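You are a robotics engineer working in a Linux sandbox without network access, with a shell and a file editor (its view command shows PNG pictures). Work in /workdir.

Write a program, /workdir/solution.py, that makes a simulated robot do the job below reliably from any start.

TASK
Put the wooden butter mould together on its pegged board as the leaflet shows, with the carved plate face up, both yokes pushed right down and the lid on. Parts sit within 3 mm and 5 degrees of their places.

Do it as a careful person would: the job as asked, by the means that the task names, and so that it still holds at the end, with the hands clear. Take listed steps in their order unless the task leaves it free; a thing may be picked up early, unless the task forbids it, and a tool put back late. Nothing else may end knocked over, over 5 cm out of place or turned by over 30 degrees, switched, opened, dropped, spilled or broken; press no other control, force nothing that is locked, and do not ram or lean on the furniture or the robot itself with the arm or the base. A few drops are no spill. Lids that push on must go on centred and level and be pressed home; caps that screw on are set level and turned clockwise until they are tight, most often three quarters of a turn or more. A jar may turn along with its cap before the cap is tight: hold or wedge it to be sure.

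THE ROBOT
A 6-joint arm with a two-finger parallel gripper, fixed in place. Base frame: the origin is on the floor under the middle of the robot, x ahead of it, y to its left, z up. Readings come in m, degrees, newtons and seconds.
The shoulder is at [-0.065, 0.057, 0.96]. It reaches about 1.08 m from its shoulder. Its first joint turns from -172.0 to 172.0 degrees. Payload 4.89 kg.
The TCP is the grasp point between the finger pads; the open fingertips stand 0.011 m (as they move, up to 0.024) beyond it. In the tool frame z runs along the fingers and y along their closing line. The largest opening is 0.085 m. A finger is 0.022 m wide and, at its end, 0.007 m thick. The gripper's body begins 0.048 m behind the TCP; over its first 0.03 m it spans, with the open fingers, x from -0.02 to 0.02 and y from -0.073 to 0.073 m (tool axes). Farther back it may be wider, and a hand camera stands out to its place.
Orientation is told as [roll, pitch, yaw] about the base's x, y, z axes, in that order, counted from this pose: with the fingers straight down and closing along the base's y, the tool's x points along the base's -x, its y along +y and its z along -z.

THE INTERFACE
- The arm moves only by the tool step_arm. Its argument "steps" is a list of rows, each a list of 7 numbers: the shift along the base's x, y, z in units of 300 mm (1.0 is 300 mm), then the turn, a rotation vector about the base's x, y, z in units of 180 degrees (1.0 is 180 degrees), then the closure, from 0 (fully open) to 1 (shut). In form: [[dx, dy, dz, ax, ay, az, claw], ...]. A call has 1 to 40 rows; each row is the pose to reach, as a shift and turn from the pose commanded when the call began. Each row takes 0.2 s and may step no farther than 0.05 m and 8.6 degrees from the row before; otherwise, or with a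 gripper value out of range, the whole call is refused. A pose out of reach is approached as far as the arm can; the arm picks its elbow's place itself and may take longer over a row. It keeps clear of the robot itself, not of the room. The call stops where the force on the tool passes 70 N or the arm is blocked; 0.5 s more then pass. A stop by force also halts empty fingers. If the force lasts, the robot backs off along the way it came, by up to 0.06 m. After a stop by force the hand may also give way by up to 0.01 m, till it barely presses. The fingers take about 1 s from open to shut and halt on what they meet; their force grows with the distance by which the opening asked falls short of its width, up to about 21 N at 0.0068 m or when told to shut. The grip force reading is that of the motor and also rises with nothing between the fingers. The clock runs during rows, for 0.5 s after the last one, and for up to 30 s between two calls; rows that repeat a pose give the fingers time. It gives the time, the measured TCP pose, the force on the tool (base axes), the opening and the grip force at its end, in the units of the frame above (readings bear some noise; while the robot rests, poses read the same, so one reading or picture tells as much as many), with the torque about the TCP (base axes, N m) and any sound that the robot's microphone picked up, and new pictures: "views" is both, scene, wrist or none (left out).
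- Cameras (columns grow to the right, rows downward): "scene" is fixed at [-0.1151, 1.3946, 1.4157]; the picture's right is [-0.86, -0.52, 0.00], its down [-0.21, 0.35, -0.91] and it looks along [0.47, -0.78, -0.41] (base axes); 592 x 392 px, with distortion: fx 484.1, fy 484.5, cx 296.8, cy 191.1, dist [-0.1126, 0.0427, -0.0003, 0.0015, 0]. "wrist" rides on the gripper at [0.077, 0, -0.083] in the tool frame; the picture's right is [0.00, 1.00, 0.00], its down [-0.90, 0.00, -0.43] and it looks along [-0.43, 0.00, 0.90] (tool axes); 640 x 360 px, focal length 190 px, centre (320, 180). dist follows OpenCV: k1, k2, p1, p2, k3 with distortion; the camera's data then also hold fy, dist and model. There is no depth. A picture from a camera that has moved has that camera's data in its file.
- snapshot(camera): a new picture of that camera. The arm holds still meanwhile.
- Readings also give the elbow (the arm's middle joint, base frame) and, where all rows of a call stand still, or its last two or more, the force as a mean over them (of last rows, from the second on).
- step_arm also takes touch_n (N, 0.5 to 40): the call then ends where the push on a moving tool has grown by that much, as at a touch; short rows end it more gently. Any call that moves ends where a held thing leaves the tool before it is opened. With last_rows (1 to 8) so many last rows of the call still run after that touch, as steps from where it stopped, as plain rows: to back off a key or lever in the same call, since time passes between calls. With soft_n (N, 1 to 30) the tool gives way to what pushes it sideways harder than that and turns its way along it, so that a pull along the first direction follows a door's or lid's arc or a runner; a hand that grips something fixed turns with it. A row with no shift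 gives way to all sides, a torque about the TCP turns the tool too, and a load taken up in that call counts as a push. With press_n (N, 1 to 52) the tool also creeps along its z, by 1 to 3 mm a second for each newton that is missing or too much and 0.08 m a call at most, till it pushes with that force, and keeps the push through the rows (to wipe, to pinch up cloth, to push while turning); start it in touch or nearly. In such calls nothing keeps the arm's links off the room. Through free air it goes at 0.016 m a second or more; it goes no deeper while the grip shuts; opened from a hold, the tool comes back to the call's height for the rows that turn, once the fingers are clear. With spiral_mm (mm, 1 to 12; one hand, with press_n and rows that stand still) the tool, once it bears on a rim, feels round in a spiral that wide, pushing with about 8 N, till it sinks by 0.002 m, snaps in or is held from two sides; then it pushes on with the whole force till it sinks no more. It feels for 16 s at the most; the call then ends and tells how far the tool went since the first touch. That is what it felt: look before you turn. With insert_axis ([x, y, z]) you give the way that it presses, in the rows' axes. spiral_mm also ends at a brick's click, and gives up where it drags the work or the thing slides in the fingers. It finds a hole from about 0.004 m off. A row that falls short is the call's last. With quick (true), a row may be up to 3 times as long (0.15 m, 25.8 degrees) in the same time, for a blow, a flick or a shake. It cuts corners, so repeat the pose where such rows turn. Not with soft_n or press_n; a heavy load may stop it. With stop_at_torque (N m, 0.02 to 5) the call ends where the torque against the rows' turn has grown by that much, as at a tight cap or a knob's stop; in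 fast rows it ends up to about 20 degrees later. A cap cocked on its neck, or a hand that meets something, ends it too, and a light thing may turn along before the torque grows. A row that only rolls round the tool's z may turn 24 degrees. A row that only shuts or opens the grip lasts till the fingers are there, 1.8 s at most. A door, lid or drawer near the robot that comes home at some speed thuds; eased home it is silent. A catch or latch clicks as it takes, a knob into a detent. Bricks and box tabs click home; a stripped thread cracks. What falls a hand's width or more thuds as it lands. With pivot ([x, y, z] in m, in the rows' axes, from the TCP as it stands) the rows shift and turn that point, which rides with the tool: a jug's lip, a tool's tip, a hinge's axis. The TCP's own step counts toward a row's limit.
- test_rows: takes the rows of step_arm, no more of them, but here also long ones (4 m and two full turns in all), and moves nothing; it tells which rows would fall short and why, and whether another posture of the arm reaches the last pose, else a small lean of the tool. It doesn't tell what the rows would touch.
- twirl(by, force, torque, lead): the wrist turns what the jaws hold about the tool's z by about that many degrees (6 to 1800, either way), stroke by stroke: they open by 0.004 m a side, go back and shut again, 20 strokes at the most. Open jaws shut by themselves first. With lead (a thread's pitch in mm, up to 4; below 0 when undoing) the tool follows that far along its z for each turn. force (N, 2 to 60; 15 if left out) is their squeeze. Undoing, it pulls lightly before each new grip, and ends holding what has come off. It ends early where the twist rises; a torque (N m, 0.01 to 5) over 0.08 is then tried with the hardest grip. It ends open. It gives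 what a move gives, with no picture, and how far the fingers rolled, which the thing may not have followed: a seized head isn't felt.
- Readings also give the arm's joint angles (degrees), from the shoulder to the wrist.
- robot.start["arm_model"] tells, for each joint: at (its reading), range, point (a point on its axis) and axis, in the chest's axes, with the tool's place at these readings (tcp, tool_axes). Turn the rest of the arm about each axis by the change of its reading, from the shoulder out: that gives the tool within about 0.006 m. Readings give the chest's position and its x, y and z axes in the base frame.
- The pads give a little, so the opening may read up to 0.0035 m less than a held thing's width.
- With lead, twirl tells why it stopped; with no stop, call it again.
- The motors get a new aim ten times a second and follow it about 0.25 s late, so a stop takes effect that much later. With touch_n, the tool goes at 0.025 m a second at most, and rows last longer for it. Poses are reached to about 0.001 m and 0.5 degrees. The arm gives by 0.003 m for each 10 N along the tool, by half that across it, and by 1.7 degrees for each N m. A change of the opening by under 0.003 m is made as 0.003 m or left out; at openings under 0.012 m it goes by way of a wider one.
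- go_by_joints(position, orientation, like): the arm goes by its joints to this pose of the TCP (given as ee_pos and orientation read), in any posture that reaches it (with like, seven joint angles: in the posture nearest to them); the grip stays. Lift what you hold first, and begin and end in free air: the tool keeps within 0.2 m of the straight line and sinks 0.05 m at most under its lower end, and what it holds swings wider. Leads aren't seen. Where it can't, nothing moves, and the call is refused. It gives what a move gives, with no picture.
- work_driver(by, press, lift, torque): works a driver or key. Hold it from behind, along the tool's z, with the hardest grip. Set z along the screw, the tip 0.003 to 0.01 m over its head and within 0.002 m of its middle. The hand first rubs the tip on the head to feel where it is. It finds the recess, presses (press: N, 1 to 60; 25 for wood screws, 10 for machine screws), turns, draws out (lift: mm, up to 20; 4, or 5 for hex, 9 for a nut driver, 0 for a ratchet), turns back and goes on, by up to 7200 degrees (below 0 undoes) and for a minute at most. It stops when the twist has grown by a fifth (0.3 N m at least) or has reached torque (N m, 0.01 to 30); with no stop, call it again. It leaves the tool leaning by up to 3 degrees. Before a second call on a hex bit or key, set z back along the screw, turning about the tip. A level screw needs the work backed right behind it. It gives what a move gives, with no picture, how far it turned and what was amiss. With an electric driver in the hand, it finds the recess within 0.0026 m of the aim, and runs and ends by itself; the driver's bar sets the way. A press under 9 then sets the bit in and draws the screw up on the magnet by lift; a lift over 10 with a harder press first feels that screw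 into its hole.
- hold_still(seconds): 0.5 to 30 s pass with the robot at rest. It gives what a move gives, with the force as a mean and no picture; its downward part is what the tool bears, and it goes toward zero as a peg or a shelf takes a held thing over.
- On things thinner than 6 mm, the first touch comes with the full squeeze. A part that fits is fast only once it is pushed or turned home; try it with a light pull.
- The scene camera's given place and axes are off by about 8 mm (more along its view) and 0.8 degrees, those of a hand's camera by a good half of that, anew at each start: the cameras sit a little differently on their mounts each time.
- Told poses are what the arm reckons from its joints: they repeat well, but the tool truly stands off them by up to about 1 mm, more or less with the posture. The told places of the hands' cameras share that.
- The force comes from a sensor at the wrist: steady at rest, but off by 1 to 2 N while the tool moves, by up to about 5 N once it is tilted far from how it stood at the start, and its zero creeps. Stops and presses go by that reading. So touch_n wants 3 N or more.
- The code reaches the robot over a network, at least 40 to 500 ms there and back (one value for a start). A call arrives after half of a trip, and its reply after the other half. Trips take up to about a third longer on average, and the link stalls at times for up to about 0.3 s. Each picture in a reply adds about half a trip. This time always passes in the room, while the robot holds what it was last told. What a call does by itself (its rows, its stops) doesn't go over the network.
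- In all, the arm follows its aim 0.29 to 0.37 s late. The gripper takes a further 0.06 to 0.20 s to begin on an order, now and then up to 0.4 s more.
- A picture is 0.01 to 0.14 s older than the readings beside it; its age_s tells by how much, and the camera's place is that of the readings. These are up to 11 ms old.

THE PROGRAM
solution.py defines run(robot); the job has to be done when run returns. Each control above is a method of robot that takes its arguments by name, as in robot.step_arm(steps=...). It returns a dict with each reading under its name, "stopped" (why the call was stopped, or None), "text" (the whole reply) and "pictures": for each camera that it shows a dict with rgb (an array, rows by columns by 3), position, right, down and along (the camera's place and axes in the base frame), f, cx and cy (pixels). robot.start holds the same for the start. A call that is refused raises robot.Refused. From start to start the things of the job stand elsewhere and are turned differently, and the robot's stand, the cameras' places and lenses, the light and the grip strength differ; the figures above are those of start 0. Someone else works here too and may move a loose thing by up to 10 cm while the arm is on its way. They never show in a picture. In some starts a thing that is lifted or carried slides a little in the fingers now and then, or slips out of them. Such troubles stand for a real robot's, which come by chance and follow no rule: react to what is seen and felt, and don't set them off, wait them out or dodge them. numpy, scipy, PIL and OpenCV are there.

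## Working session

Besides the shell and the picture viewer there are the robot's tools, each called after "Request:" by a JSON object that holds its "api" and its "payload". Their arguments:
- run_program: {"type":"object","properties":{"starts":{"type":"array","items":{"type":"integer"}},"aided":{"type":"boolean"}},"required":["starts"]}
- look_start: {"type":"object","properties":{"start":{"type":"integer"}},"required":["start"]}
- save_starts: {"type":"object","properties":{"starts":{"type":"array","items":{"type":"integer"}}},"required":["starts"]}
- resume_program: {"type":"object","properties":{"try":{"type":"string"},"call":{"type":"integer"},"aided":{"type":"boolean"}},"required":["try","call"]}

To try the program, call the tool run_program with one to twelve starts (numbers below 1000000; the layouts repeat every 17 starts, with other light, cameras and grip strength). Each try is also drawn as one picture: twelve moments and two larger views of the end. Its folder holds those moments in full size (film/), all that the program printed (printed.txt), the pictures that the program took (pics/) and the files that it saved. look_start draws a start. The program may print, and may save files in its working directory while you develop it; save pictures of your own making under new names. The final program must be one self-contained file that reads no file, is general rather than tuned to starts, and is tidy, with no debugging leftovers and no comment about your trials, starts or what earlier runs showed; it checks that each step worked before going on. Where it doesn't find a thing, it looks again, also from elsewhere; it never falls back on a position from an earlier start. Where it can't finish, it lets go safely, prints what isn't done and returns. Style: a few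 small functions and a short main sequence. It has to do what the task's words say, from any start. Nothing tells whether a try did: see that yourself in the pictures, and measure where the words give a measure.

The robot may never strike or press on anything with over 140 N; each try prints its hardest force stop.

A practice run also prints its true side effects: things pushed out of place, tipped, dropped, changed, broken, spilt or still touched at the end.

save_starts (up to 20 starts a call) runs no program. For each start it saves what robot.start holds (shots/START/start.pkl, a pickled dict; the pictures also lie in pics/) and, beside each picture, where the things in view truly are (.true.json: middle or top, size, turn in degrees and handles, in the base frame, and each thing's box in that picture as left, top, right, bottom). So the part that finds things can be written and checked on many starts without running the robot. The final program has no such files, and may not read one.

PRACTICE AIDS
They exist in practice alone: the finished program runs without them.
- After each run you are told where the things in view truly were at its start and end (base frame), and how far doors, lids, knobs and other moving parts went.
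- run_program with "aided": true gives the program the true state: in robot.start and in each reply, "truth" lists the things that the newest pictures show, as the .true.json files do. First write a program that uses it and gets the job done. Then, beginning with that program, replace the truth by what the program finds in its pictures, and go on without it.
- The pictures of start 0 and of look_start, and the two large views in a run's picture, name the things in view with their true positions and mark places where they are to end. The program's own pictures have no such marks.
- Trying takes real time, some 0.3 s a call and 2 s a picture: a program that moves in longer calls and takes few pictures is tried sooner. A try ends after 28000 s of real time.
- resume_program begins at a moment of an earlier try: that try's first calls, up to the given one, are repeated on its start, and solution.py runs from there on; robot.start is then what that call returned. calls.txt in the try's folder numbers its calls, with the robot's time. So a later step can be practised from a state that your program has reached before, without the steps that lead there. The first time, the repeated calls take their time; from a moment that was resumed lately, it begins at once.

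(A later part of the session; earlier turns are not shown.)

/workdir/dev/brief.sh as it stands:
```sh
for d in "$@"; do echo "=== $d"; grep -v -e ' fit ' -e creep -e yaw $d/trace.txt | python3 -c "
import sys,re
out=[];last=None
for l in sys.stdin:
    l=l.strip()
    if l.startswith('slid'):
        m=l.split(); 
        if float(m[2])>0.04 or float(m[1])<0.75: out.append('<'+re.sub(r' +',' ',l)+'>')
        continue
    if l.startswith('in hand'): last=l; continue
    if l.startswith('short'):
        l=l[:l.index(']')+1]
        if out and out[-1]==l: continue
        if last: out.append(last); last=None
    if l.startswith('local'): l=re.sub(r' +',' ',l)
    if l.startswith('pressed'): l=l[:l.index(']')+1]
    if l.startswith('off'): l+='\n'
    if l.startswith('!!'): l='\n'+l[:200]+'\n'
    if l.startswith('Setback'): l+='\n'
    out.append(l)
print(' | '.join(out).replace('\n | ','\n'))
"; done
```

Request:
{"api": "run_program", "payload": {"starts": [29,30,31,32,33,37,42]}}

```text
start 29: the program ran to its end; ended at 607 s after 283 calls; force stops 0; side effects: none; picture: runs/019_start29/film.png
truly, at the start (base frame, m): mould board middle [0.622, 0.156, 0.755], turned -6.0 degrees; carved plate middle [0.868, -0.099, 0.748], turned -26.0 degrees; long mould side middle [0.716, 0.455, 0.786], turned -88.0 degrees; short mould end middle [0.713, 0.029, 0.781], turned -78.0 degrees; locking yoke middle [0.613, 0.504, 0.759], turned 88.0 degrees; long mould side middle [0.774, 0.457, 0.786], turned 92.0 degrees; short mould end middle [0.725, -0.028, 0.781], turned -78.0 degrees; locking yoke middle [0.581, 0.314, 0.759], turned -114.0 degrees; mould lid middle [0.452, -0.028, 0.765], turned -58.0 degrees
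truly, at the end (base frame, m): mould board middle [0.622, 0.157, 0.755], turned -6.0 degrees; long mould side middle [0.625, 0.191, 0.788], turned 174.0 degrees; locking yoke middle [0.528, 0.166, 0.819], turned 174.0 degrees; long mould side middle [0.618, 0.122, 0.788], turned -6.0 degrees; locking yoke middle [0.715, 0.147, 0.819], turned -6.0 degrees; mould lid middle [0.622, 0.156, 0.837], turned -6.0 degrees; short draining holder middle [0.719, 0.001, 0.751], turned -78.0 degrees; butter mould leaflet middle [0.971, 0.257, 0.873], turned -93.0 degrees; long draining holder middle [0.745, 0.456, 0.751], turned -88.0 degrees
done True missing 0
calls 283 pictures 70 robot time 606.6 cpu 20

start 30: the program ran to its end; ended at 1084 s after 428 calls; force stops 0; side effects: none; picture: runs/019_start30/film.png
truly, at the start (base frame, m): mould board middle [0.636, 0.245, 0.755], turned 29.0 degrees; carved plate middle [0.808, -0.148, 0.748], turned -96.0 degrees; long mould side middle [0.749, 0.507, 0.786], turned -82.0 degrees; short mould end middle [0.82, 0.045, 0.781], turned -121.0 degrees; locking yoke middle [0.539, 0.58, 0.759], turned 169.0 degrees; long mould side middle [0.807, 0.515, 0.786], turned 98.0 degrees; short mould end middle [0.791, -0.005, 0.781], turned -121.0 degrees; locking yoke middle [0.575, 0.428, 0.759], turned -119.0 degrees; mould lid middle [0.658, 0.003, 0.765], turned -80.0 degrees; short draining holder middle [0.805, 0.02, 0.751], turned -121.0 degrees
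truly, at the end (base frame, m): mould board middle [0.635, 0.252, 0.755], turned 32.0 degrees; carved plate middle [0.634, 0.252, 0.77], turned 32.0 degrees; long mould side middle [0.653, 0.222, 0.788], turned 32.0 degrees; short mould end middle [0.82, 0.045, 0.781], turned -121.0 degrees; locking yoke middle [0.539, 0.58, 0.759], turned 169.0 degrees; long mould side middle [0.615, 0.279, 0.793], turned -147.0 degrees; short mould end middle [0.791, -0.005, 0.781], turned -121.0 degrees; locking yoke middle [0.575, 0.428, 0.759], turned -119.0 degrees; mould lid middle [0.658, 0.003, 0.765], turned -80.0 degrees; short draining holder middle [0.805, 0.02, 0.751], turned -121.0 degrees; long draining holder middle [0.778, 0.511, 0.751], turned -82.0 degrees; butter mould leaflet middle [1.02, 0.184, 0.873], turned -89.0 degrees
Setback: the long side does not go in.
Setback: the long side does not sit right.
Setback: the next part is not in sight.
Setback: the next part is not in sight.
Setback: the next part is not in sight.
Setback: the next part is not in sight.
Setback: the next part is not in sight.
done False missing 6
calls 428 pictures 156 robot time 1083.8 cpu 233

start 31: the program ran to its end; ended at 630 s after 344 calls; force stops 0; side effects: none; picture: runs/019_start31/film.png
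truly, at the start (base frame, m): mould board middle [0.615, 0.341, 0.755], turned 96.0 degrees; carved plate middle [0.926, -0.182, 0.748], turned -114.0 degrees; long mould side middle [0.763, 0.53, 0.786], turned -82.0 degrees; short mould end middle [0.829, 0.11, 0.781], turned -64.0 degrees; locking yoke middle [0.675, 0.619, 0.759], turned 149.0 degrees; long mould side middle [0.821, 0.538, 0.786], turned 98.0 degrees; short mould end middle [0.854, 0.057, 0.781], turned -64.0 degrees; locking yoke middle [0.63, 0.506, 0.759], turned -83.0 degrees; mould lid middle [0.648, -0.047, 0.765], turned -34.0 degrees
truly, at the end (base frame, m): mould board middle [0.62, 0.341, 0.755], turned 96.0 degrees; long mould side middle [0.586, 0.337, 0.788], turned -84.0 degrees; short mould end middle [0.628, 0.27, 0.793], turned -84.0 degrees; locking yoke middle [0.63, 0.248, 0.819], turned 96.0 degrees; long mould side middle [0.654, 0.345, 0.788], turned 96.0 degrees; short mould end middle [0.612, 0.412, 0.793], turned -84.0 degrees; locking yoke middle [0.61, 0.434, 0.819], turned -84.0 degrees; mould lid middle [0.62, 0.342, 0.837], turned 96.0 degrees; long draining holder middle [0.792, 0.534, 0.751], turned -82.0 degrees; short draining holder middle [0.841, 0.084, 0.751], turned -64.0 degrees
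done True missing 0
calls 344 pictures 83 robot time 630.3 cpu 23

start 32: the program ran to its end; ended at 877 s after 415 calls; force stops 0; side effects: none; picture: runs/019_start32/film.png
truly, at the start (base frame, m): mould board middle [0.343, 0.447, 0.755], turned -69.0 degrees; carved plate middle [0.816, 0.34, 0.748], turned -57.0 degrees; long mould side middle [0.276, 0.795, 0.786], turned -23.0 degrees; short mould end middle [0.54, 0.57, 0.781], turned -66.0 degrees; locking yoke middle [0.081, 0.651, 0.759], turned 168.0 degrees; long mould side middle [0.299, 0.848, 0.786], turned 157.0 degrees; short mould end middle [0.564, 0.517, 0.781], turned -66.0 degrees; locking yoke middle [0.172, 0.582, 0.759], turned 97.0 degrees; mould lid middle [0.63, 0.303, 0.765], turned 53.0 degrees
truly, at the end (base frame, m): mould board middle [0.347, 0.451, 0.755], turned -69.0 degrees; carved plate middle [0.346, 0.451, 0.77], turned 111.0 degrees; long mould side middle [0.379, 0.462, 0.788], turned 111.0 degrees; short mould end middle [0.373, 0.384, 0.793], turned -69.0 degrees; locking yoke middle [0.081, 0.651, 0.759], turned 168.0 degrees; long mould side middle [0.316, 0.438, 0.788], turned -69.0 degrees; short mould end middle [0.568, 0.51, 0.781], turned -66.0 degrees; locking yoke middle [0.172, 0.582, 0.759], turned 97.0 degrees; mould lid middle [0.63, 0.303, 0.765], turned 53.0 degrees; short draining holder middle [0.552, 0.544, 0.751], turned -66.0 degrees; long draining holder middle [0.287, 0.821, 0.751], turned -23.0 degrees
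Setback: the arm stopped short (stopped in row 4: the held thing left the tool; the commanded pose is now the measured one).
Setback: the arm stopped short (stopped in row 2: the held thing left the tool; the commanded pose is now the measured one).
Setback: the end is not where it was.
Setback: the next part is not in sight.
Setback: the next part is not in sight.
Setback: the next part is not in sight.
Setback: the next part is not in sight.
done False missing 4
calls 415 pictures 148 robot time 876.8 cpu 142

start 33: the program ran to its end; ended at 812 s after 382 calls; force stops 0; side effects: none; picture: runs/019_start33/film.png
truly, at the start (base frame, m): mould board middle [0.673, 0.197, 0.755], turned -141.0 degrees; carved plate middle [0.754, -0.25, 0.748], turned 29.0 degrees; long mould side middle [0.765, 0.522, 0.786], turned -107.0 degrees; short mould end middle [0.79, -0.024, 0.781], turned -83.0 degrees; locking yoke middle [0.587, 0.473, 0.759], turned 10.0 degrees; long mould side middle [0.82, 0.504, 0.786], turned 73.0 degrees; short mould end middle [0.797, -0.081, 0.781], turned -83.0 degrees; locking yoke middle [0.663, 0.415, 0.759], turned 8.0 degrees; mould lid middle [0.612, -0.094, 0.765], turned -161.0 degrees; short draining holder middle [0.793, -0.052, 0.751], turned -83.0 degrees
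truly, at the end (base frame, m): mould board middle [0.675, 0.199, 0.755], turned -142.0 degrees; long mould side middle [0.654, 0.226, 0.788], turned -142.0 degrees; locking yoke middle [0.749, 0.257, 0.819], turned 38.0 degrees; long mould side middle [0.696, 0.172, 0.788], turned 38.0 degrees; locking yoke middle [0.601, 0.141, 0.819], turned -141.0 degrees; mould lid middle [0.675, 0.2, 0.837], turned -142.0 degrees; butter mould leaflet middle [0.99, 0.108, 0.873], turned -85.0 degrees; short draining holder middle [0.793, -0.052, 0.751], turned -83.0 degrees; long draining holder middle [0.792, 0.513, 0.751], turned -107.0 degrees
Setback: the arm stopped short (stopped in row 6: the held thing left the tool; the commanded pose is now the measured one).
done True missing 0
calls 382 pictures 90 robot time 811.6 cpu 29

start 37: the program ran to its end; ended at 530 s after 296 calls; force stops 0; side effects: none; picture: runs/019_start37/film.png
truly, at the start (base frame, m): mould board middle [0.665, 0.108, 0.755], turned 100.0 degrees; carved plate middle [0.766, -0.317, 0.748], turned -15.0 degrees; long mould side middle [0.814, 0.318, 0.786], turned -100.0 degrees; short mould end middle [0.867, -0.023, 0.781], turned -91.0 degrees; locking yoke middle [0.629, 0.465, 0.759], turned 35.0 degrees; long mould side middle [0.871, 0.308, 0.786], turned 80.0 degrees; short mould end middle [0.866, -0.081, 0.781], turned -91.0 degrees; locking yoke middle [0.553, 0.362, 0.759], turned 109.0 degrees; mould lid middle [0.708, -0.184, 0.765], turned -165.0 degrees
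truly, at the end (base frame, m): mould board middle [0.667, 0.11, 0.755], turned 100.0 degrees; long mould side middle [0.7, 0.117, 0.788], turned 100.0 degrees; short mould end middle [0.655, 0.18, 0.793], turned -80.0 degrees; locking yoke middle [0.683, 0.018, 0.819], turned 101.0 degrees; long mould side middle [0.633, 0.104, 0.788], turned -80.0 degrees; locking yoke middle [0.651, 0.203, 0.819], turned 100.0 degrees; mould lid middle [0.668, 0.109, 0.837], turned 100.0 degrees; short draining holder middle [0.867, -0.052, 0.751], turned -91.0 degrees; long draining holder middle [0.842, 0.313, 0.751], turned -100.0 degrees; butter mould leaflet middle [1.055, 0.058, 0.873], turned -94.0 degrees
done True missing 0
calls 296 pictures 77 robot time 530.0 cpu 22

start 42: the program ran to its end; ended at 551 s after 291 calls; force stops 0; side effects: none; picture: runs/019_start42/film.png
truly, at the start (base frame, m): mould board middle [0.723, -0.072, 0.755], turned 15.0 degrees; carved plate middle [0.76, -0.396, 0.748], turned 74.0 degrees; long mould side middle [0.804, 0.244, 0.786], turned -76.0 degrees; short mould end middle [0.768, -0.221, 0.781], turned -89.0 degrees; locking yoke middle [0.576, 0.229, 0.759], turned 103.0 degrees; long mould side middle [0.86, 0.257, 0.786], turned 104.0 degrees; short mould end middle [0.769, -0.279, 0.781], turned -89.0 degrees; locking yoke middle [0.663, 0.12, 0.759], turned 39.0 degrees; mould lid middle [0.492, -0.328, 0.765], turned -103.0 degrees; short draining holder middle [0.769, -0.25, 0.751], turned -89.0 degrees
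truly, at the end (base frame, m): mould board middle [0.724, -0.081, 0.755], turned 14.0 degrees; long mould side middle [0.733, -0.114, 0.788], turned 14.0 degrees; short mould end middle [0.655, -0.098, 0.793], turned -165.0 degrees; locking yoke middle [0.633, -0.105, 0.819], turned 14.0 degrees; long mould side middle [0.716, -0.048, 0.788], turned -166.0 degrees; locking yoke middle [0.815, -0.058, 0.819], turned 14.0 degrees; mould lid middle [0.725, -0.08, 0.837], turned 14.0 degrees; short draining holder middle [0.769, -0.25, 0.751], turned -89.0 degrees; long draining holder middle [0.832, 0.251, 0.751], turned -76.0 degrees; butter mould leaflet middle [1.085, -0.081, 0.873], turned -86.0 degrees
done True missing 0
calls 291 pictures 69 robot time 551.3 cpu 21
```

```bash
cd /workdir; sh dev/brief.sh runs/019_start30 runs/019_start32 | cut -c1-900
```

```text
=== runs/019_start30
<slid 0.56 0.38 [-0.2 0.9 2.5 -0. -0.3 0.1]> | local 0.99 [ 0. -0.01 0.01 0. 0. 0. ] | in hand [0.66, -0.61, 26.84] [-0.0, -0.28, 0.03] | short [0.4, 0.1, -0.7] | off -0.38 0.07 -0.36 -0.02 -0.30 -0.21 0.97
<slid 0.6 0.18 [-4.1 0. 0.2 -0. -3.9 0.5]> | local 0.99 [ 0.25 -0.07 0.05 0. 0. -0.03] | in hand [-5.95, -1.74, 71.8] [-0.01, -3.66, 0.51] | short [1.2, -0.2, 16.4] | short [-1.7, 1.9, 3.8] | resync [-0.4  0.4 -2.5 -0.   0.  -0.5] | <slid 0.7 0.04 [-0.6 0.2 1.3 -0. -0.8 0.2]> | local 0.99 [ 0.28 -0.06 0.07 0. 0. -0.03] | in hand [-5.27, -1.29, 71.76] [0.0, -3.65, 0.37] | short [1.4, -0.5, 13.9] | short [1.7, 1.2, 7.2] | resync [-0.2  1.  -3.   0.3  0.2  0.2] | Setback: the long side does not go in.
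<slid 0.8 0.05 [-2.8 0.2 -0.1 -0. -2.9 0.2]> | <slid 0.71 0.12 [ 0.8 0.8 5.4 -0. 0.2 -0.1]> | off -0.16 0.30 -0.42 -0.17 -0.17 0.01 0.97
<slid 0.79 0.05 [-1.8 0.2 1.5 -0. -2. 0.3]> | local 0.98 [ 0.06 -0.11 -0.04 0. 0. -0.05] | in hand [0.38, -0.75, 72.15] [-0.01, -0.0, -0.06] | short [0.3, 0.0, 0.1] | local 0.94 [-0.19 -0.36 -0.09 -0.22 0. 0.01] | off 0.07 -0.45 -0.26 -0.44 -0.25 0.00 0.95
local 0.95 [ 0.26 -0.05 0.09 0. 0. 0.05] | in hand [0.05, -1.1, 72.18] [0.0, 0.0, 0.08] | short [-0.8, -1.0, 24.8] | short [-1.6, -3.4, 2.8] | resync [-0.6  1.7 -3.4  0.1 -0.1 -0.7] | local 0.93 [-0.08 -0.21 -0.05 -0.06 0. -0.02] | local 0.53 [ 0.48 -0.07 0.12 1.27 0. -0.16] | off -2.03 -1.62 5.17 -1.68 1.95 0.29 0.93
Setback: the long side does not sit right.
local 0.93 [-0.12 -0.23 -0.07 -0.05 0. -0.01] | off 0.19 -0.50 -0.12 -0.54 -0.25 -0.04 0.93
Setback: the next part is not in sight.
local 0.93 [-0.1 -0.19 -0.12 0.08 -0. 0.01] | off 0.20 -0.44 -0.30 -0.20 -0.18 0.03 0.93
Setback: the next part is not in sight.
local 0.93 [-0.1 -0.22 -0.16 0.05 -0. -0.01] | off 0.23 -0.52 -0.29 -0.43 -0.18 -0.03 0.94
Setback: the next part is not in sight.
local 0.93 [-0.07 -0.23 -0.1 -0.04 -0. -0.03] | off 0.24 -0.47 -0.23 -0.44 -0.28 -0.03 0.94
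Setback: the next part is not in sight.
local 0.94 [-0.08 -0.21 -0.13 0.02 0. -0.03] | off 0.27 -0.51 -0.38 -0.42 -0.29 -0.02 0.94
Setback: the next part is not in sight.
done False missing 6 | calls 428 pictures 156 robot time 1083.8 cpu 233
=== runs/019_start32

!! call 45 ['stopped in row 4: the held thing left the tool; the commanded pose is now the measured one'] [0.7764, 0.3451, 0.8764] 0.0067
Setback: the arm stopped short (stopped in row 4: the held thing left the tool; the commanded pose is now the measured one).
local 0.98 [ 0. -0. 0. 0. 0. 0.01] | in hand [-0.93, 1.12, 24.51] [-0.0, 0.0, 0.01] | short [0.1, 0.1, 6.1] | short [0.0, 0.9, -4.8] | resync [-0.6  0.6 -2.8 -0.   0.1  0.5] | off -0.25 0.34 -0.32 0.33 0.01 -0.40 0.96
<slid 0.73 0.02 [ 0.6 0. 0.8 0. 0.6 -0. ]> | local 0.97 [-0.13 -0.01 0.03 0. 0. 0.03] | in hand [-1.86, 1.16, 72.18] [0.0, -0.29, -0.05] | short [-0.6, -0.7, 8.8] | short [1.2, 0.0, -1.2] | local 0.91 [ 0.37 0.2 -0.03 -0.01 0. -0.01] | off 0.49 -0.23 0.01 0.12 -0.29 -0.01 0.91
local 0.89 [ 0.72 0.16 0.18 0. 0. -0.04] | in hand [-1.2, 1.2, 71.87] [-0.0, 0.4, -0.02] | short [-0.8, 0.1, 8.7] | short [1.2, -3.6, -1.9] | local 0.89 [-0.02 0.27 0.05 0.11 0. 0.02] | local 0.91 [-0.15 -0.03 -0.09 -0.11 -0. 0.07] | off 0.22 -0.09 -0.30 0.14 -0.44 0.10 0.91
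off 0.43 0.14 0.06 0.07 -0.51 0.00 0.91

!! call 172 ['stopped in row 2: the held thing left the tool; the commanded pose is now the measured one'] [0.5625, 0.5181, 0.8524] 0.0
Setback: the arm stopped short (stopped in row 2: the held thing left the tool; the commanded pose is now the measured one).
local 0.92 [-0.03 0.21 -0.02 0.09 -0. -0.03] | local 0.92 [-0.18 -0.03 -0.05 -0.08 0. 0.06] | off 0.11 -0.18 -0.12 0.07 -0.17 0.11 0.93
off 0.26 0.15 -0.03 0.13 -0.33 -0.03 0.92
local 0.96 [ 0.11 0.12 0.01 0. 0. -0. ] | local 0.93 [-0.28 -0.05 0.01 0. 0. -0. ] | in hand [-0.16, 1.0, 66.59] [0.0, 0.2, 0.07] | short [-0.6, -0.2, 0.2] | local 0.92 [-0. 0.15 0.02 0.03 0. -0.01] | local 0.91 [-0.2 -0.06 -0.03 -0.12 0. 0.07] | off -0.07 0.05 -0.21 0.09 0.35 0.05 0.97
Setback: the end is not where it was.
local 0.91 [-0.05 0.17 0.05 0.01 0. -0.03] | local 0.92 [-0.15 -0.09 -0.02 -0.18 0. 0.08] | off 0.26 0.16 -0.16 0.10 0.40 0.10 0.95
Setback: the next part is not in sight.
local 0.91 [-0.09 0.09 0.03 -0.04 -0. -0.03] | local 0.91 [-0.17 -0.06 -0. -0.09 0. 0.07] | off -0.13 0.02 -0.36 0.07 0.36 0.11 0.97
Setback: the next part is not in sight.
local 0.92 [-0.03 0.19 -0. 0.03 0. -0.03] | local 0.91 [-0.21 -0.09 -0.09 -0.15 0. 0.09] | off -0.16 0.06 -0.25 -0.04 0.46 0.14 0.97
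Setback: the next part is not in sight.
local 0.92 [-0.04 0.09 -0.03 -0.01 -0. -0.04] | local 0.92 [-0.16 -0.05 -0.03 -0.02 0. 0.05] | off 0.21 0.19 0.18 0.08 -0.13 0.18 0.95
Setback: the next part is not in sight.
done False missing 4 | calls 415 pictures 148 robot time 876.8 cpu 142
```

View /workdir/runs/019_start32/film.png

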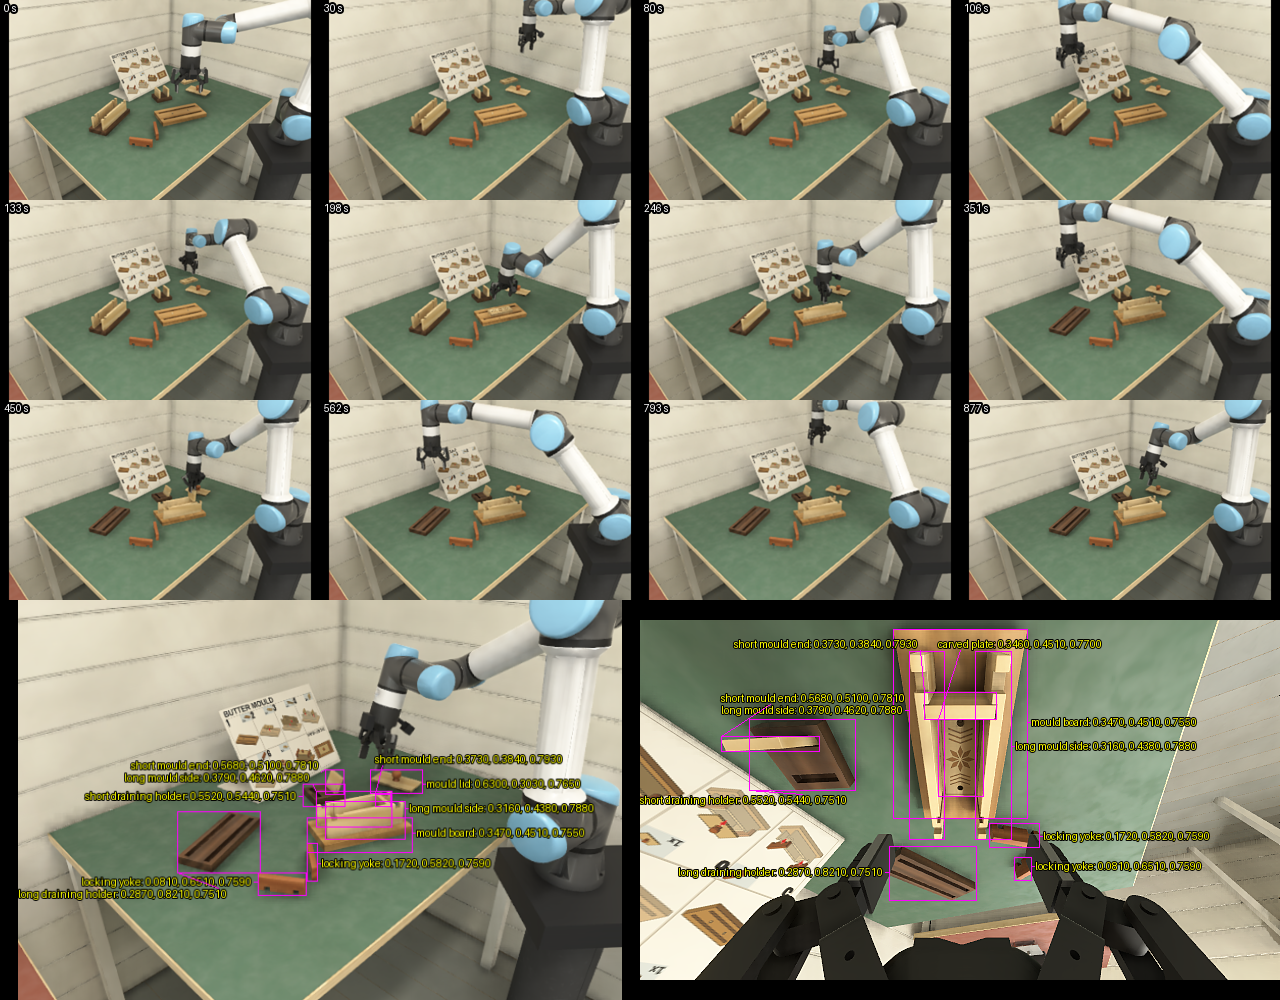

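```bash
cd /workdir && grep -n -e 'fit' -e 'in hand' -e slid -e short -e Setback runs/019_start30/trace.txt | sed -n '28,100p' | cut -c1-150
```

```text
33:  [21] fit platex1 0.97 at [634.7, 245.2, 760.7] yaw -150.96 up [-0.0, 0.0, 1.0]
35:  [22] fit long sidex1 0.99 at [748.0, 507.2, 749.1] yaw -81.42 up [0.0, 0.0, 1.0]
36:  [23] fit long sidex1 0.97 at [747.7, 506.5, 749.1] yaw -81.35 up [0.0, 0.0, 1.0]
37:  [24] fit long sidex1 0.96 at [565.0, 370.9, 836.0] yaw -150.48 up [-0.0, -0.0, 1.0]
38:  [24] fit long sidex1 0.96 at [565.2, 370.7, 837.0] yaw -150.51 up [0.0, -0.0, 1.0]
39:     slid 0.96 -0.01 [-0.1 -0.2 -1.   0.   0.1  0. ]
40:     in hand [-1.04, -0.74, 71.58] [0.02, 0.21, -0.09]
41:  [25] fit long sidex1 0.92 at [624.1, 306.4, 806.5] yaw -150.42 up [-0.0, -0.0, 1.0]
42:  [25] fit long sidex1 0.91 at [624.5, 306.4, 807.5] yaw -150.46 up [-0.0, 0.0, 1.0]
43:     slid 0.92 -0.01 [-0.3 -0.2 -1.   0.  -0.1  0. ]
44:     in hand [-1.04, -0.74, 71.58] [0.02, 0.21, -0.09]
45:  [26] fit long sidex1 0.60 at [649.6, 261.8, 806.6] yaw -150.52 up [-0.0, -0.0, 1.0]
46:  [26] fit long sidex1 0.78 at [653.1, 263.8, 806.4] yaw -151.07 up [-0.07, -0.0, 1.0]
47:     slid 0.6 0.18 [-4.1  0.   0.2 -0.  -3.9  0.5]
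48:     in hand [-5.95, -1.74, 71.8] [-0.01, -3.66, 0.51]
49:  [26] fit boardx2 0.95 at [634.9, 245.1, 739.2] yaw 29.26 up [0.0, 0.0, 1.0]
58:     short [1.2, -0.2, 16.4] [-0.8, 0.7, 0.5] [-0.04, -0.14, 0.02]
59:     short [-1.7, 1.9, 3.8] [-0.9, -1.1, 5.6] [-0.19, -0.18, -0.22]
61:  [27] fit long sidex1 0.89 at [562.6, 371.4, 835.9] yaw -150.89 up [-0.0, -0.0, 1.0]
62:  [27] fit long sidex1 0.89 at [562.3, 371.2, 836.7] yaw -150.84 up [0.01, -0.0, 1.0]
63:     slid 0.89 -0.0 [ 0.4 -0.1 -0.8  0.   0.4 -0. ]
64:     in hand [-5.27, -1.29, 71.76] [0.0, -3.65, 0.37]
65:  [28] fit long sidex1 0.70 at [622.2, 307.0, 804.8] yaw -150.89 up [-0.0, -0.0, 1.0]
66:  [28] fit long sidex1 0.74 at [622.5, 307.4, 803.5] yaw -151.07 up [-0.02, -0.0, 1.0]
67:     slid 0.7 0.04 [-0.6  0.2  1.3 -0.  -0.8  0.2]
68:     in hand [-5.27, -1.29, 71.76] [0.0, -3.65, 0.37]
69:  [29] fit long sidex1 0.80 at [646.8, 263.9, 804.6] yaw -150.85 up [-0.0, -0.0, 1.0]
70:  [29] fit long sidex1 0.77 at [646.9, 263.7, 806.1] yaw -150.85 up [0.0, -0.0, 1.0]
71:     slid 0.8 -0.02 [ 0.1 -0.3 -1.6  0.   0.3 -0. ]
72:     in hand [-5.27, -1.29, 71.76] [0.0, -3.65, 0.37]
73:  [29] fit boardx2 0.95 at [634.4, 248.1, 739.1] yaw 29.17 up [0.0, 0.0, 1.0]
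79:     short [1.4, -0.5, 13.9] [-0.6, 1.0, 1.3] [-0.09, -0.24, 0.02]
80:     short [1.7, 1.2, 7.2] [-0.1, -1.4, 6.9] [-0.13, -0.16, -0.05]
82:Setback: the long side does not go in.
83:  [30] fit long sidex1 0.87 at [584.9, 519.2, 1047.7] yaw 179.80 up [-0.07, 0.0, 1.0]
84:  [30] fit long sidex1 0.87 at [585.1, 519.3, 1046.7] yaw 179.82 up [-0.07, 0.0, 1.0]
85:     slid 0.87 0.0 [-0.2  0.1  0.9  0.  -0.3 -0. ]
86:     in hand [-5.27, -1.29, 71.76] [0.0, -3.65, 0.37]
87:  [31] fit long sidex1 0.80 at [585.7, 247.7, 1047.6] yaw 179.71 up [-0.07, 0.0, 1.0]
88:  [31] fit long sidex1 0.85 at [588.5, 247.8, 1047.7] yaw 179.50 up [-0.12, 0.0, 0.99]
89:     slid 0.8 0.05 [-2.8  0.2 -0.1 -0.  -2.9  0.2]
90:     in hand [-5.27, -1.29, 71.76] [0.0, -3.65, 0.37]
91:  [32] fit long sidex1 0.84 at [585.3, -21.8, 1047.4] yaw 179.71 up [-0.07, 0.0, 1.0]
92:  [32] fit long sidex1 0.85 at [588.0, -21.7, 1047.1] yaw 179.52 up [-0.12, 0.0, 0.99]
93:     slid 0.84 0.01 [-2.7  0.1  0.2 -0.  -2.9  0.2]
94:     in hand [-5.27, -1.29, 71.76] [0.0, -3.65, 0.37]
95:  [33] fit long sidex1 0.81 at [805.7, -22.1, 1047.3] yaw 179.64 up [-0.07, 0.0, 1.0]
96:  [33] fit long sidex1 0.85 at [808.6, -21.9, 1046.5] yaw 179.50 up [-0.12, 0.0, 0.99]
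97:     slid 0.81 0.04 [-2.8  0.2  0.8 -0.  -3.1  0.1]
98:     in hand [-5.27, -1.29, 71.76] [0.0, -3.65, 0.37]
99:  [34] fit long sidex1 0.71 at [805.7, 248.1, 1047.6] yaw 179.70 up [-0.07, 0.0, 1.0]
100:  [34] fit long sidex1 0.83 at [804.8, 248.9, 1042.1] yaw 179.75 up [-0.06, 0.0, 1.0]
101:     slid 0.71 0.12 [ 0.8  0.8  5.4 -0.   0.2 -0.1]
102:     in hand [-4.56, -1.25, 77.2] [-0.04, -3.45, 0.17]
103:  [35] fit long sidex1 0.84 at [723.2, 460.7, 1042.0] yaw 179.72 up [-0.06, 0.0, 1.0]
104:  [35] fit long sidex1 0.88 at [725.9, 460.9, 1041.0] yaw 179.54 up [-0.11, 0.0, 0.99]
105:     slid 0.84 0.04 [-2.7  0.2  1.  -0.  -2.9  0.2]
106:     in hand [-5.14, -1.81, 77.23] [-0.06, -3.46, 0.21]
107:  [35] fit boardx2 0.90 at [635.1, 251.9, 739.4] yaw 32.42 up [0.0, 0.0, 1.0]
108:  [35] fit lidx1 0.98 at [657.6, 4.1, 739.7] yaw 99.84 up [0.0, 0.0, 1.0]
109:  [35] fit long sidex2 0.90 at [805.4, 516.1, 749.1] yaw 98.56 up [0.0, 0.0, 1.0]
110:  [35] fit endx3 0.92 at [819.8, 46.1, 749.1] yaw 149.35 up [0.0, 0.0, 1.0]
111:  [35] fit yokex1 0.94 at [538.1, 580.1, 739.4] yaw 79.79 up [0.0, 0.0, 1.0]
112:  [35] fit yokex1 0.89 at [573.5, 428.3, 739.3] yaw 150.96 up [0.0, 0.0, 1.0]
113:  [36] fit long sidex1 0.89 at [529.8, -202.2, 789.5] yaw -22.80 up [0.0, 0.0, 1.0]
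114:  [36] fit long sidex1 0.92 at [528.0, -201.6, 788.0] yaw -22.85 up [-0.04, 0.0, 1.0]
115:     slid 0.89 0.02 [-2.   0.2  1.4 -0.  -2.2  0.1]
116:     in hand [-5.11, -1.88, 77.26] [-0.08, -3.46, 0.28]
117:  [38] fit boardx2 0.97 at [635.2, 251.8, 739.3] yaw 32.42 up [0.0, 0.0, 1.0]
118:  [38] fit platex1 0.97 at [635.1, 252.0, 760.9] yaw -147.57 up [-0.0, 0.0, 1.0]
120:  [39] fit long sidex1 0.99 at [530.2, -202.9, 739.2] yaw -22.52 up [0.0, 0.0, 1.0]
121:  [40] fit long sidex1 0.95 at [530.1, -203.0, 739.3] yaw -22.52 up [0.0, 0.0, 1.0]
122:  [41] fit long sidex1 0.93 at [712.1, 129.4, 836.0] yaw 32.38 up [0.0, -0.0, 1.0]
```

```bash
cd /workdir && python3 dev/show.py 019_start30 24,26,27,31 2 2 160,0,480,360
```

```text
(no output)
```

View /workdir/m0.png

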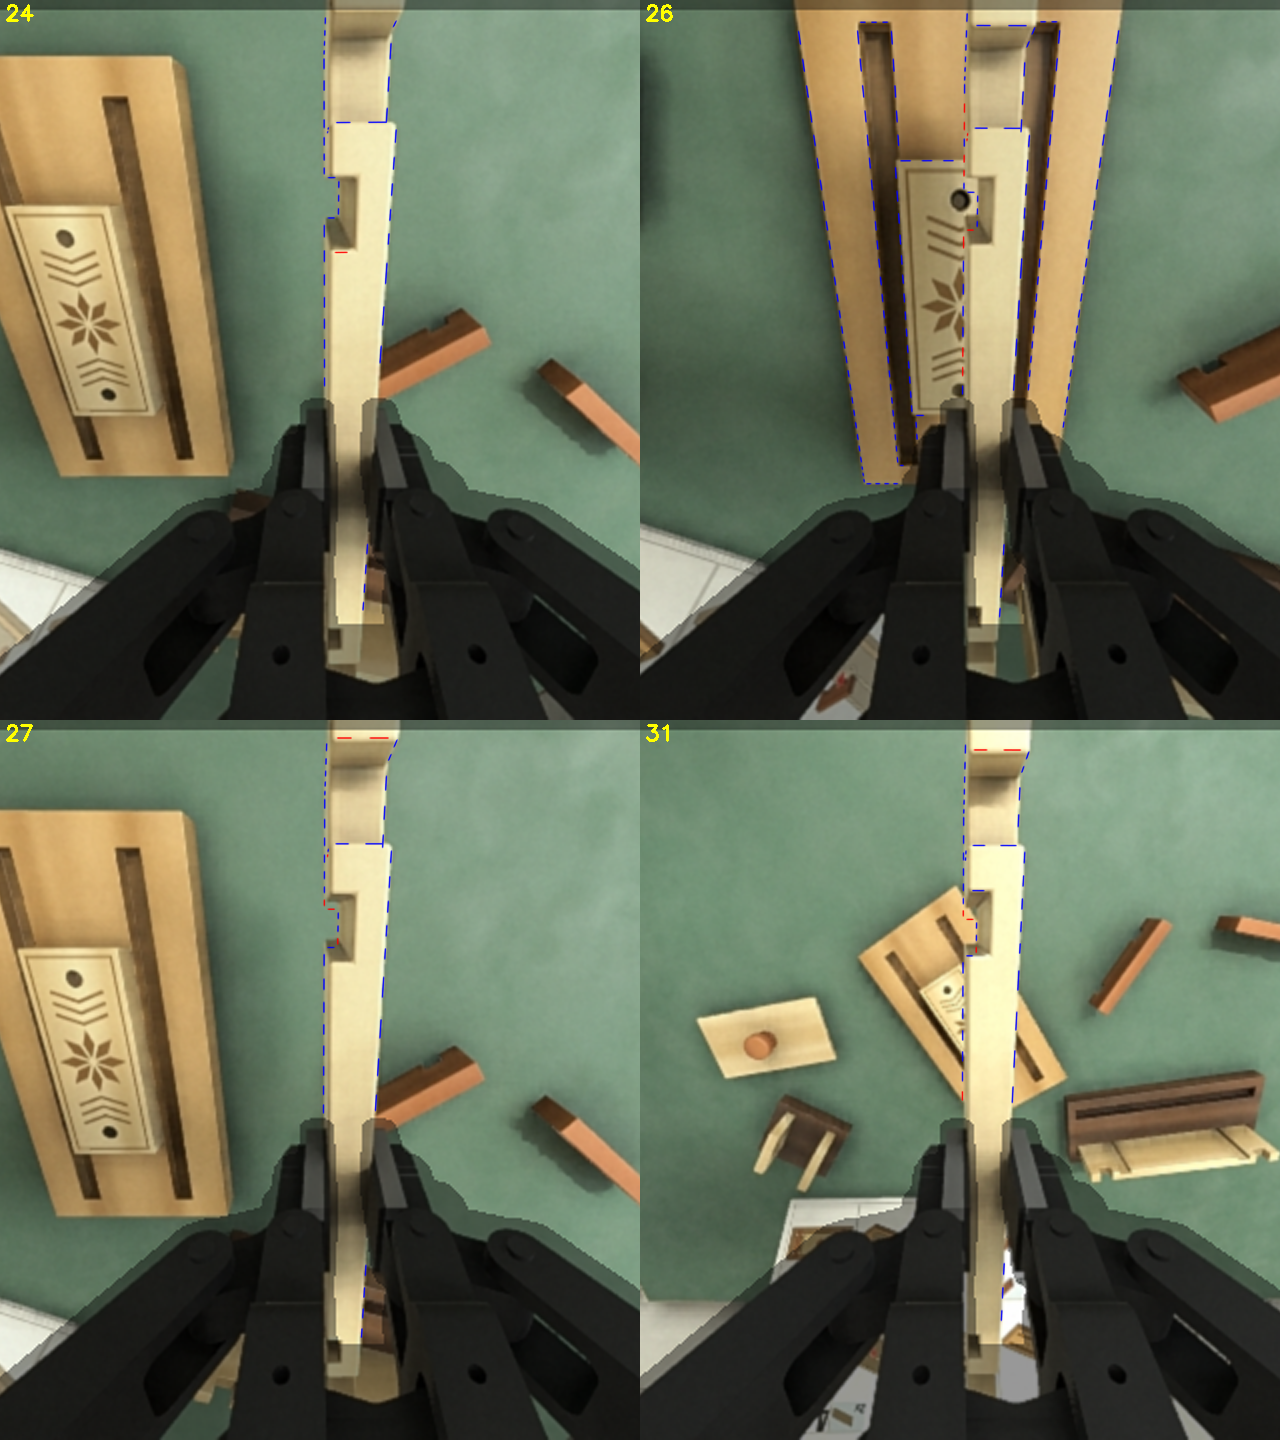

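```bash
cd /workdir && sed -n '122,190p' runs/019_start30/trace.txt | cut -c1-130; grep -h -A1 'short' runs/01[459]_*/trace.txt | grep short | awk '{print}' | grep -c .
```

```text
  [41] fit long sidex1 0.93 at [712.1, 129.4, 836.0] yaw 32.38 up [0.0, -0.0, 1.0]
  [41] fit long sidex1 0.93 at [712.3, 129.5, 835.3] yaw 32.35 up [0.01, -0.0, 1.0]
     slid 0.93 -0.0 [-0.3  0.   0.7 -0.  -0.3  0. ]
     in hand [0.35, -0.61, 72.19] [0.02, 0.01, -0.02]
  [42] fit long sidex1 0.93 at [683.3, 212.1, 806.5] yaw 32.42 up [0.0, -0.0, 1.0]
  [42] fit long sidex1 0.93 at [683.2, 211.8, 807.3] yaw 32.42 up [-0.0, -0.0, 1.0]
     slid 0.93 -0.0 [ 0.2 -0.2 -0.8  0.   0.3 -0. ]
     in hand [0.38, -0.75, 72.15] [-0.01, -0.0, -0.06]
  [43] fit long sidex1 0.79 at [656.0, 253.8, 806.2] yaw 32.38 up [0.0, -0.0, 1.0]
  [43] fit long sidex1 0.84 at [657.4, 254.9, 804.7] yaw 32.12 up [0.04, -0.0, 1.0]
     slid 0.79 0.05 [-1.8  0.2  1.5 -0.  -2.   0.3]
     in hand [0.38, -0.75, 72.15] [-0.01, -0.0, -0.06]
  [43] fit boardx2 0.94 at [635.0, 251.9, 739.3] yaw 32.45 up [0.0, 0.0, 1.0]
     local 0.98 [ 0.06 -0.11 -0.04  0.    0.   -0.05]
     yaw -0.06
     creep 3.76 0.20 -0.00 0.21 0.25 -0.06
     creep 0.00 0.16 0.00 0.09 0.06 -0.06
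     short [0.3, 0.0, 0.1] [-0.2, 0.8, 0.1] [-0.1, -0.05, 0.02]
     short [0.3, 0.0, 0.1] [-0.2, 0.8, 0.1] [-0.1, -0.05, 0.02]
  [45] fit boardx3 0.94 at [634.7, 252.0, 739.4] yaw 32.37 up [0.0, 0.0, 1.0]
     local 0.94 [-0.19 -0.36 -0.09 -0.22  0.    0.01]
  [45] fit long sidex1 0.95 at [653.2, 222.5, 751.1] yaw 32.37 up [-0.0, -0.01, 1.0]
     off 0.07 -0.45 -0.26 -0.44 -0.25 0.00 0.95
  [46] fit long sidex1 0.98 at [805.9, 515.8, 749.0] yaw 98.50 up [0.0, 0.0, 1.0]
  [47] fit long sidex1 0.92 at [806.0, 515.8, 749.0] yaw 98.45 up [0.0, 0.0, 1.0]
  [48] fit long sidex1 0.90 at [530.4, -201.6, 789.2] yaw -22.78 up [-0.0, 0.01, 1.0]
  [48] fit long sidex1 0.90 at [530.5, -201.6, 789.1] yaw -22.78 up [0.0, 0.01, 1.0]
     slid 0.9 0.0 [ 0.1 -0.   0.1 -0.   0.1 -0. ]
     in hand [0.93, -0.7, 48.32] [-0.0, -0.21, -0.16]
  [49] fit long sidex1 0.98 at [530.0, -200.8, 739.2] yaw -22.88 up [0.0, 0.0, 1.0]
  [50] fit long sidex1 0.93 at [529.7, -201.1, 739.2] yaw -22.90 up [0.0, 0.0, 1.0]
  [51] fit long sidex1 0.94 at [509.3, 336.2, 836.5] yaw -147.62 up [0.0, -0.0, 1.0]
  [51] fit long sidex1 0.94 at [509.3, 336.1, 836.1] yaw -147.63 up [0.0, -0.0, 1.0]
     slid 0.94 -0.0 [-0.   0.   0.5 -0.  -0.   0. ]
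     in hand [0.05, -1.1, 72.18] [0.0, 0.0, 0.08]
  [52] fit long sidex1 0.89 at [585.8, 290.0, 806.3] yaw -147.56 up [0.0, -0.0, 1.0]
  [52] fit long sidex1 0.92 at [587.3, 291.2, 808.0] yaw -147.37 up [-0.03, -0.0, 1.0]
     slid 0.89 0.02 [ 1.9 -0.3 -1.8  0.   1.9 -0.2]
     in hand [0.05, -1.1, 72.18] [0.0, 0.0, 0.08]
  [53] fit long sidex1 0.89 at [612.5, 247.8, 806.3] yaw -147.65 up [0.0, -0.0, 1.0]
  [53] fit long sidex1 0.90 at [612.1, 247.5, 806.4] yaw -147.67 up [0.01, -0.0, 1.0]
     slid 0.89 0.0 [-0.5 -0.  -0.1  0.  -0.4  0. ]
     in hand [0.05, -1.1, 72.18] [0.0, 0.0, 0.08]
  [53] fit boardx3 0.87 at [634.5, 251.7, 739.5] yaw 32.35 up [0.0, 0.0, 1.0]
     local 0.95 [ 0.26 -0.05  0.09  0.    0.    0.05]
     yaw -0.02
     creep -3.16 0.35 -0.00 -0.25 -0.16 -0.02
     creep -3.59 0.12 -0.00 0.04 0.50 -0.02
     creep -2.58 -0.26 -0.00 0.22 0.97 -0.02
     creep -1.38 0.24 -0.00 0.22 0.97 -0.02
     creep -0.59 0.27 -0.00 0.16 1.05 -0.12
     creep -0.35 0.27 -0.00 0.25 1.11 -0.12
     creep 0.11 0.09 -0.00 0.42 1.21 -0.12
     short [-0.8, -1.0, 24.8] [-0.2, 1.1, 0.8] [-0.12, 0.05, 0.02]
     short [-1.6, -3.4, 2.8] [-1.0, -2.2, 8.4] [-0.22, 0.42, -0.33]
     resync [-0.6  1.7 -3.4  0.1 -0.1 -0.7]
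  [55] fit boardx4 0.78 at [634.1, 251.7, 739.6] yaw 32.52 up [0.0, 0.0, 1.0]
     local 0.93 [-0.08 -0.21 -0.05 -0.06  0.   -0.02]
     local 0.53 [ 0.48 -0.07  0.12  1.27  0.   -0.16]
  [55] fit long sidex1 0.93 at [612.6, 277.7, 756.8] yaw -147.20 up [0.04, 0.01, 1.0]
     off -2.03 -1.62 5.17 -1.68 1.95 0.29 0.93
Setback: the long side does not sit right.
  [61] fit boardx3 0.79 at [634.5, 251.9, 739.4] yaw 32.59 up [0.0, 0.0, 1.0]
  [61] fit lidx1 0.96 at [657.8, 4.1, 739.8] yaw 99.86 up [0.0, 0.0, 1.0]
  [61] fit holderx1 0.92 at [776.8, 511.7, 739.2] yaw 98.58 up [0.0, 0.0, 1.0]
  [61] fit endx3 0.93 at [820.1, 46.1, 749.1] yaw 149.32 up [0.0, 0.0, 1.0]
  [61] fit yokex1 0.91 at [538.3, 580.5, 739.4] yaw 79.76 up [0.0, 0.0, 1.0]
  [61] fit yokex1 0.90 at [573.7, 428.3, 739.4] yaw 150.88 up [0.0, 0.0, 1.0]
  [61] fit long sidex1 0.59 at [613.5, 283.0, 751.0] yaw -148.99 up [-0.0, 0.0, 1.0]
235
```

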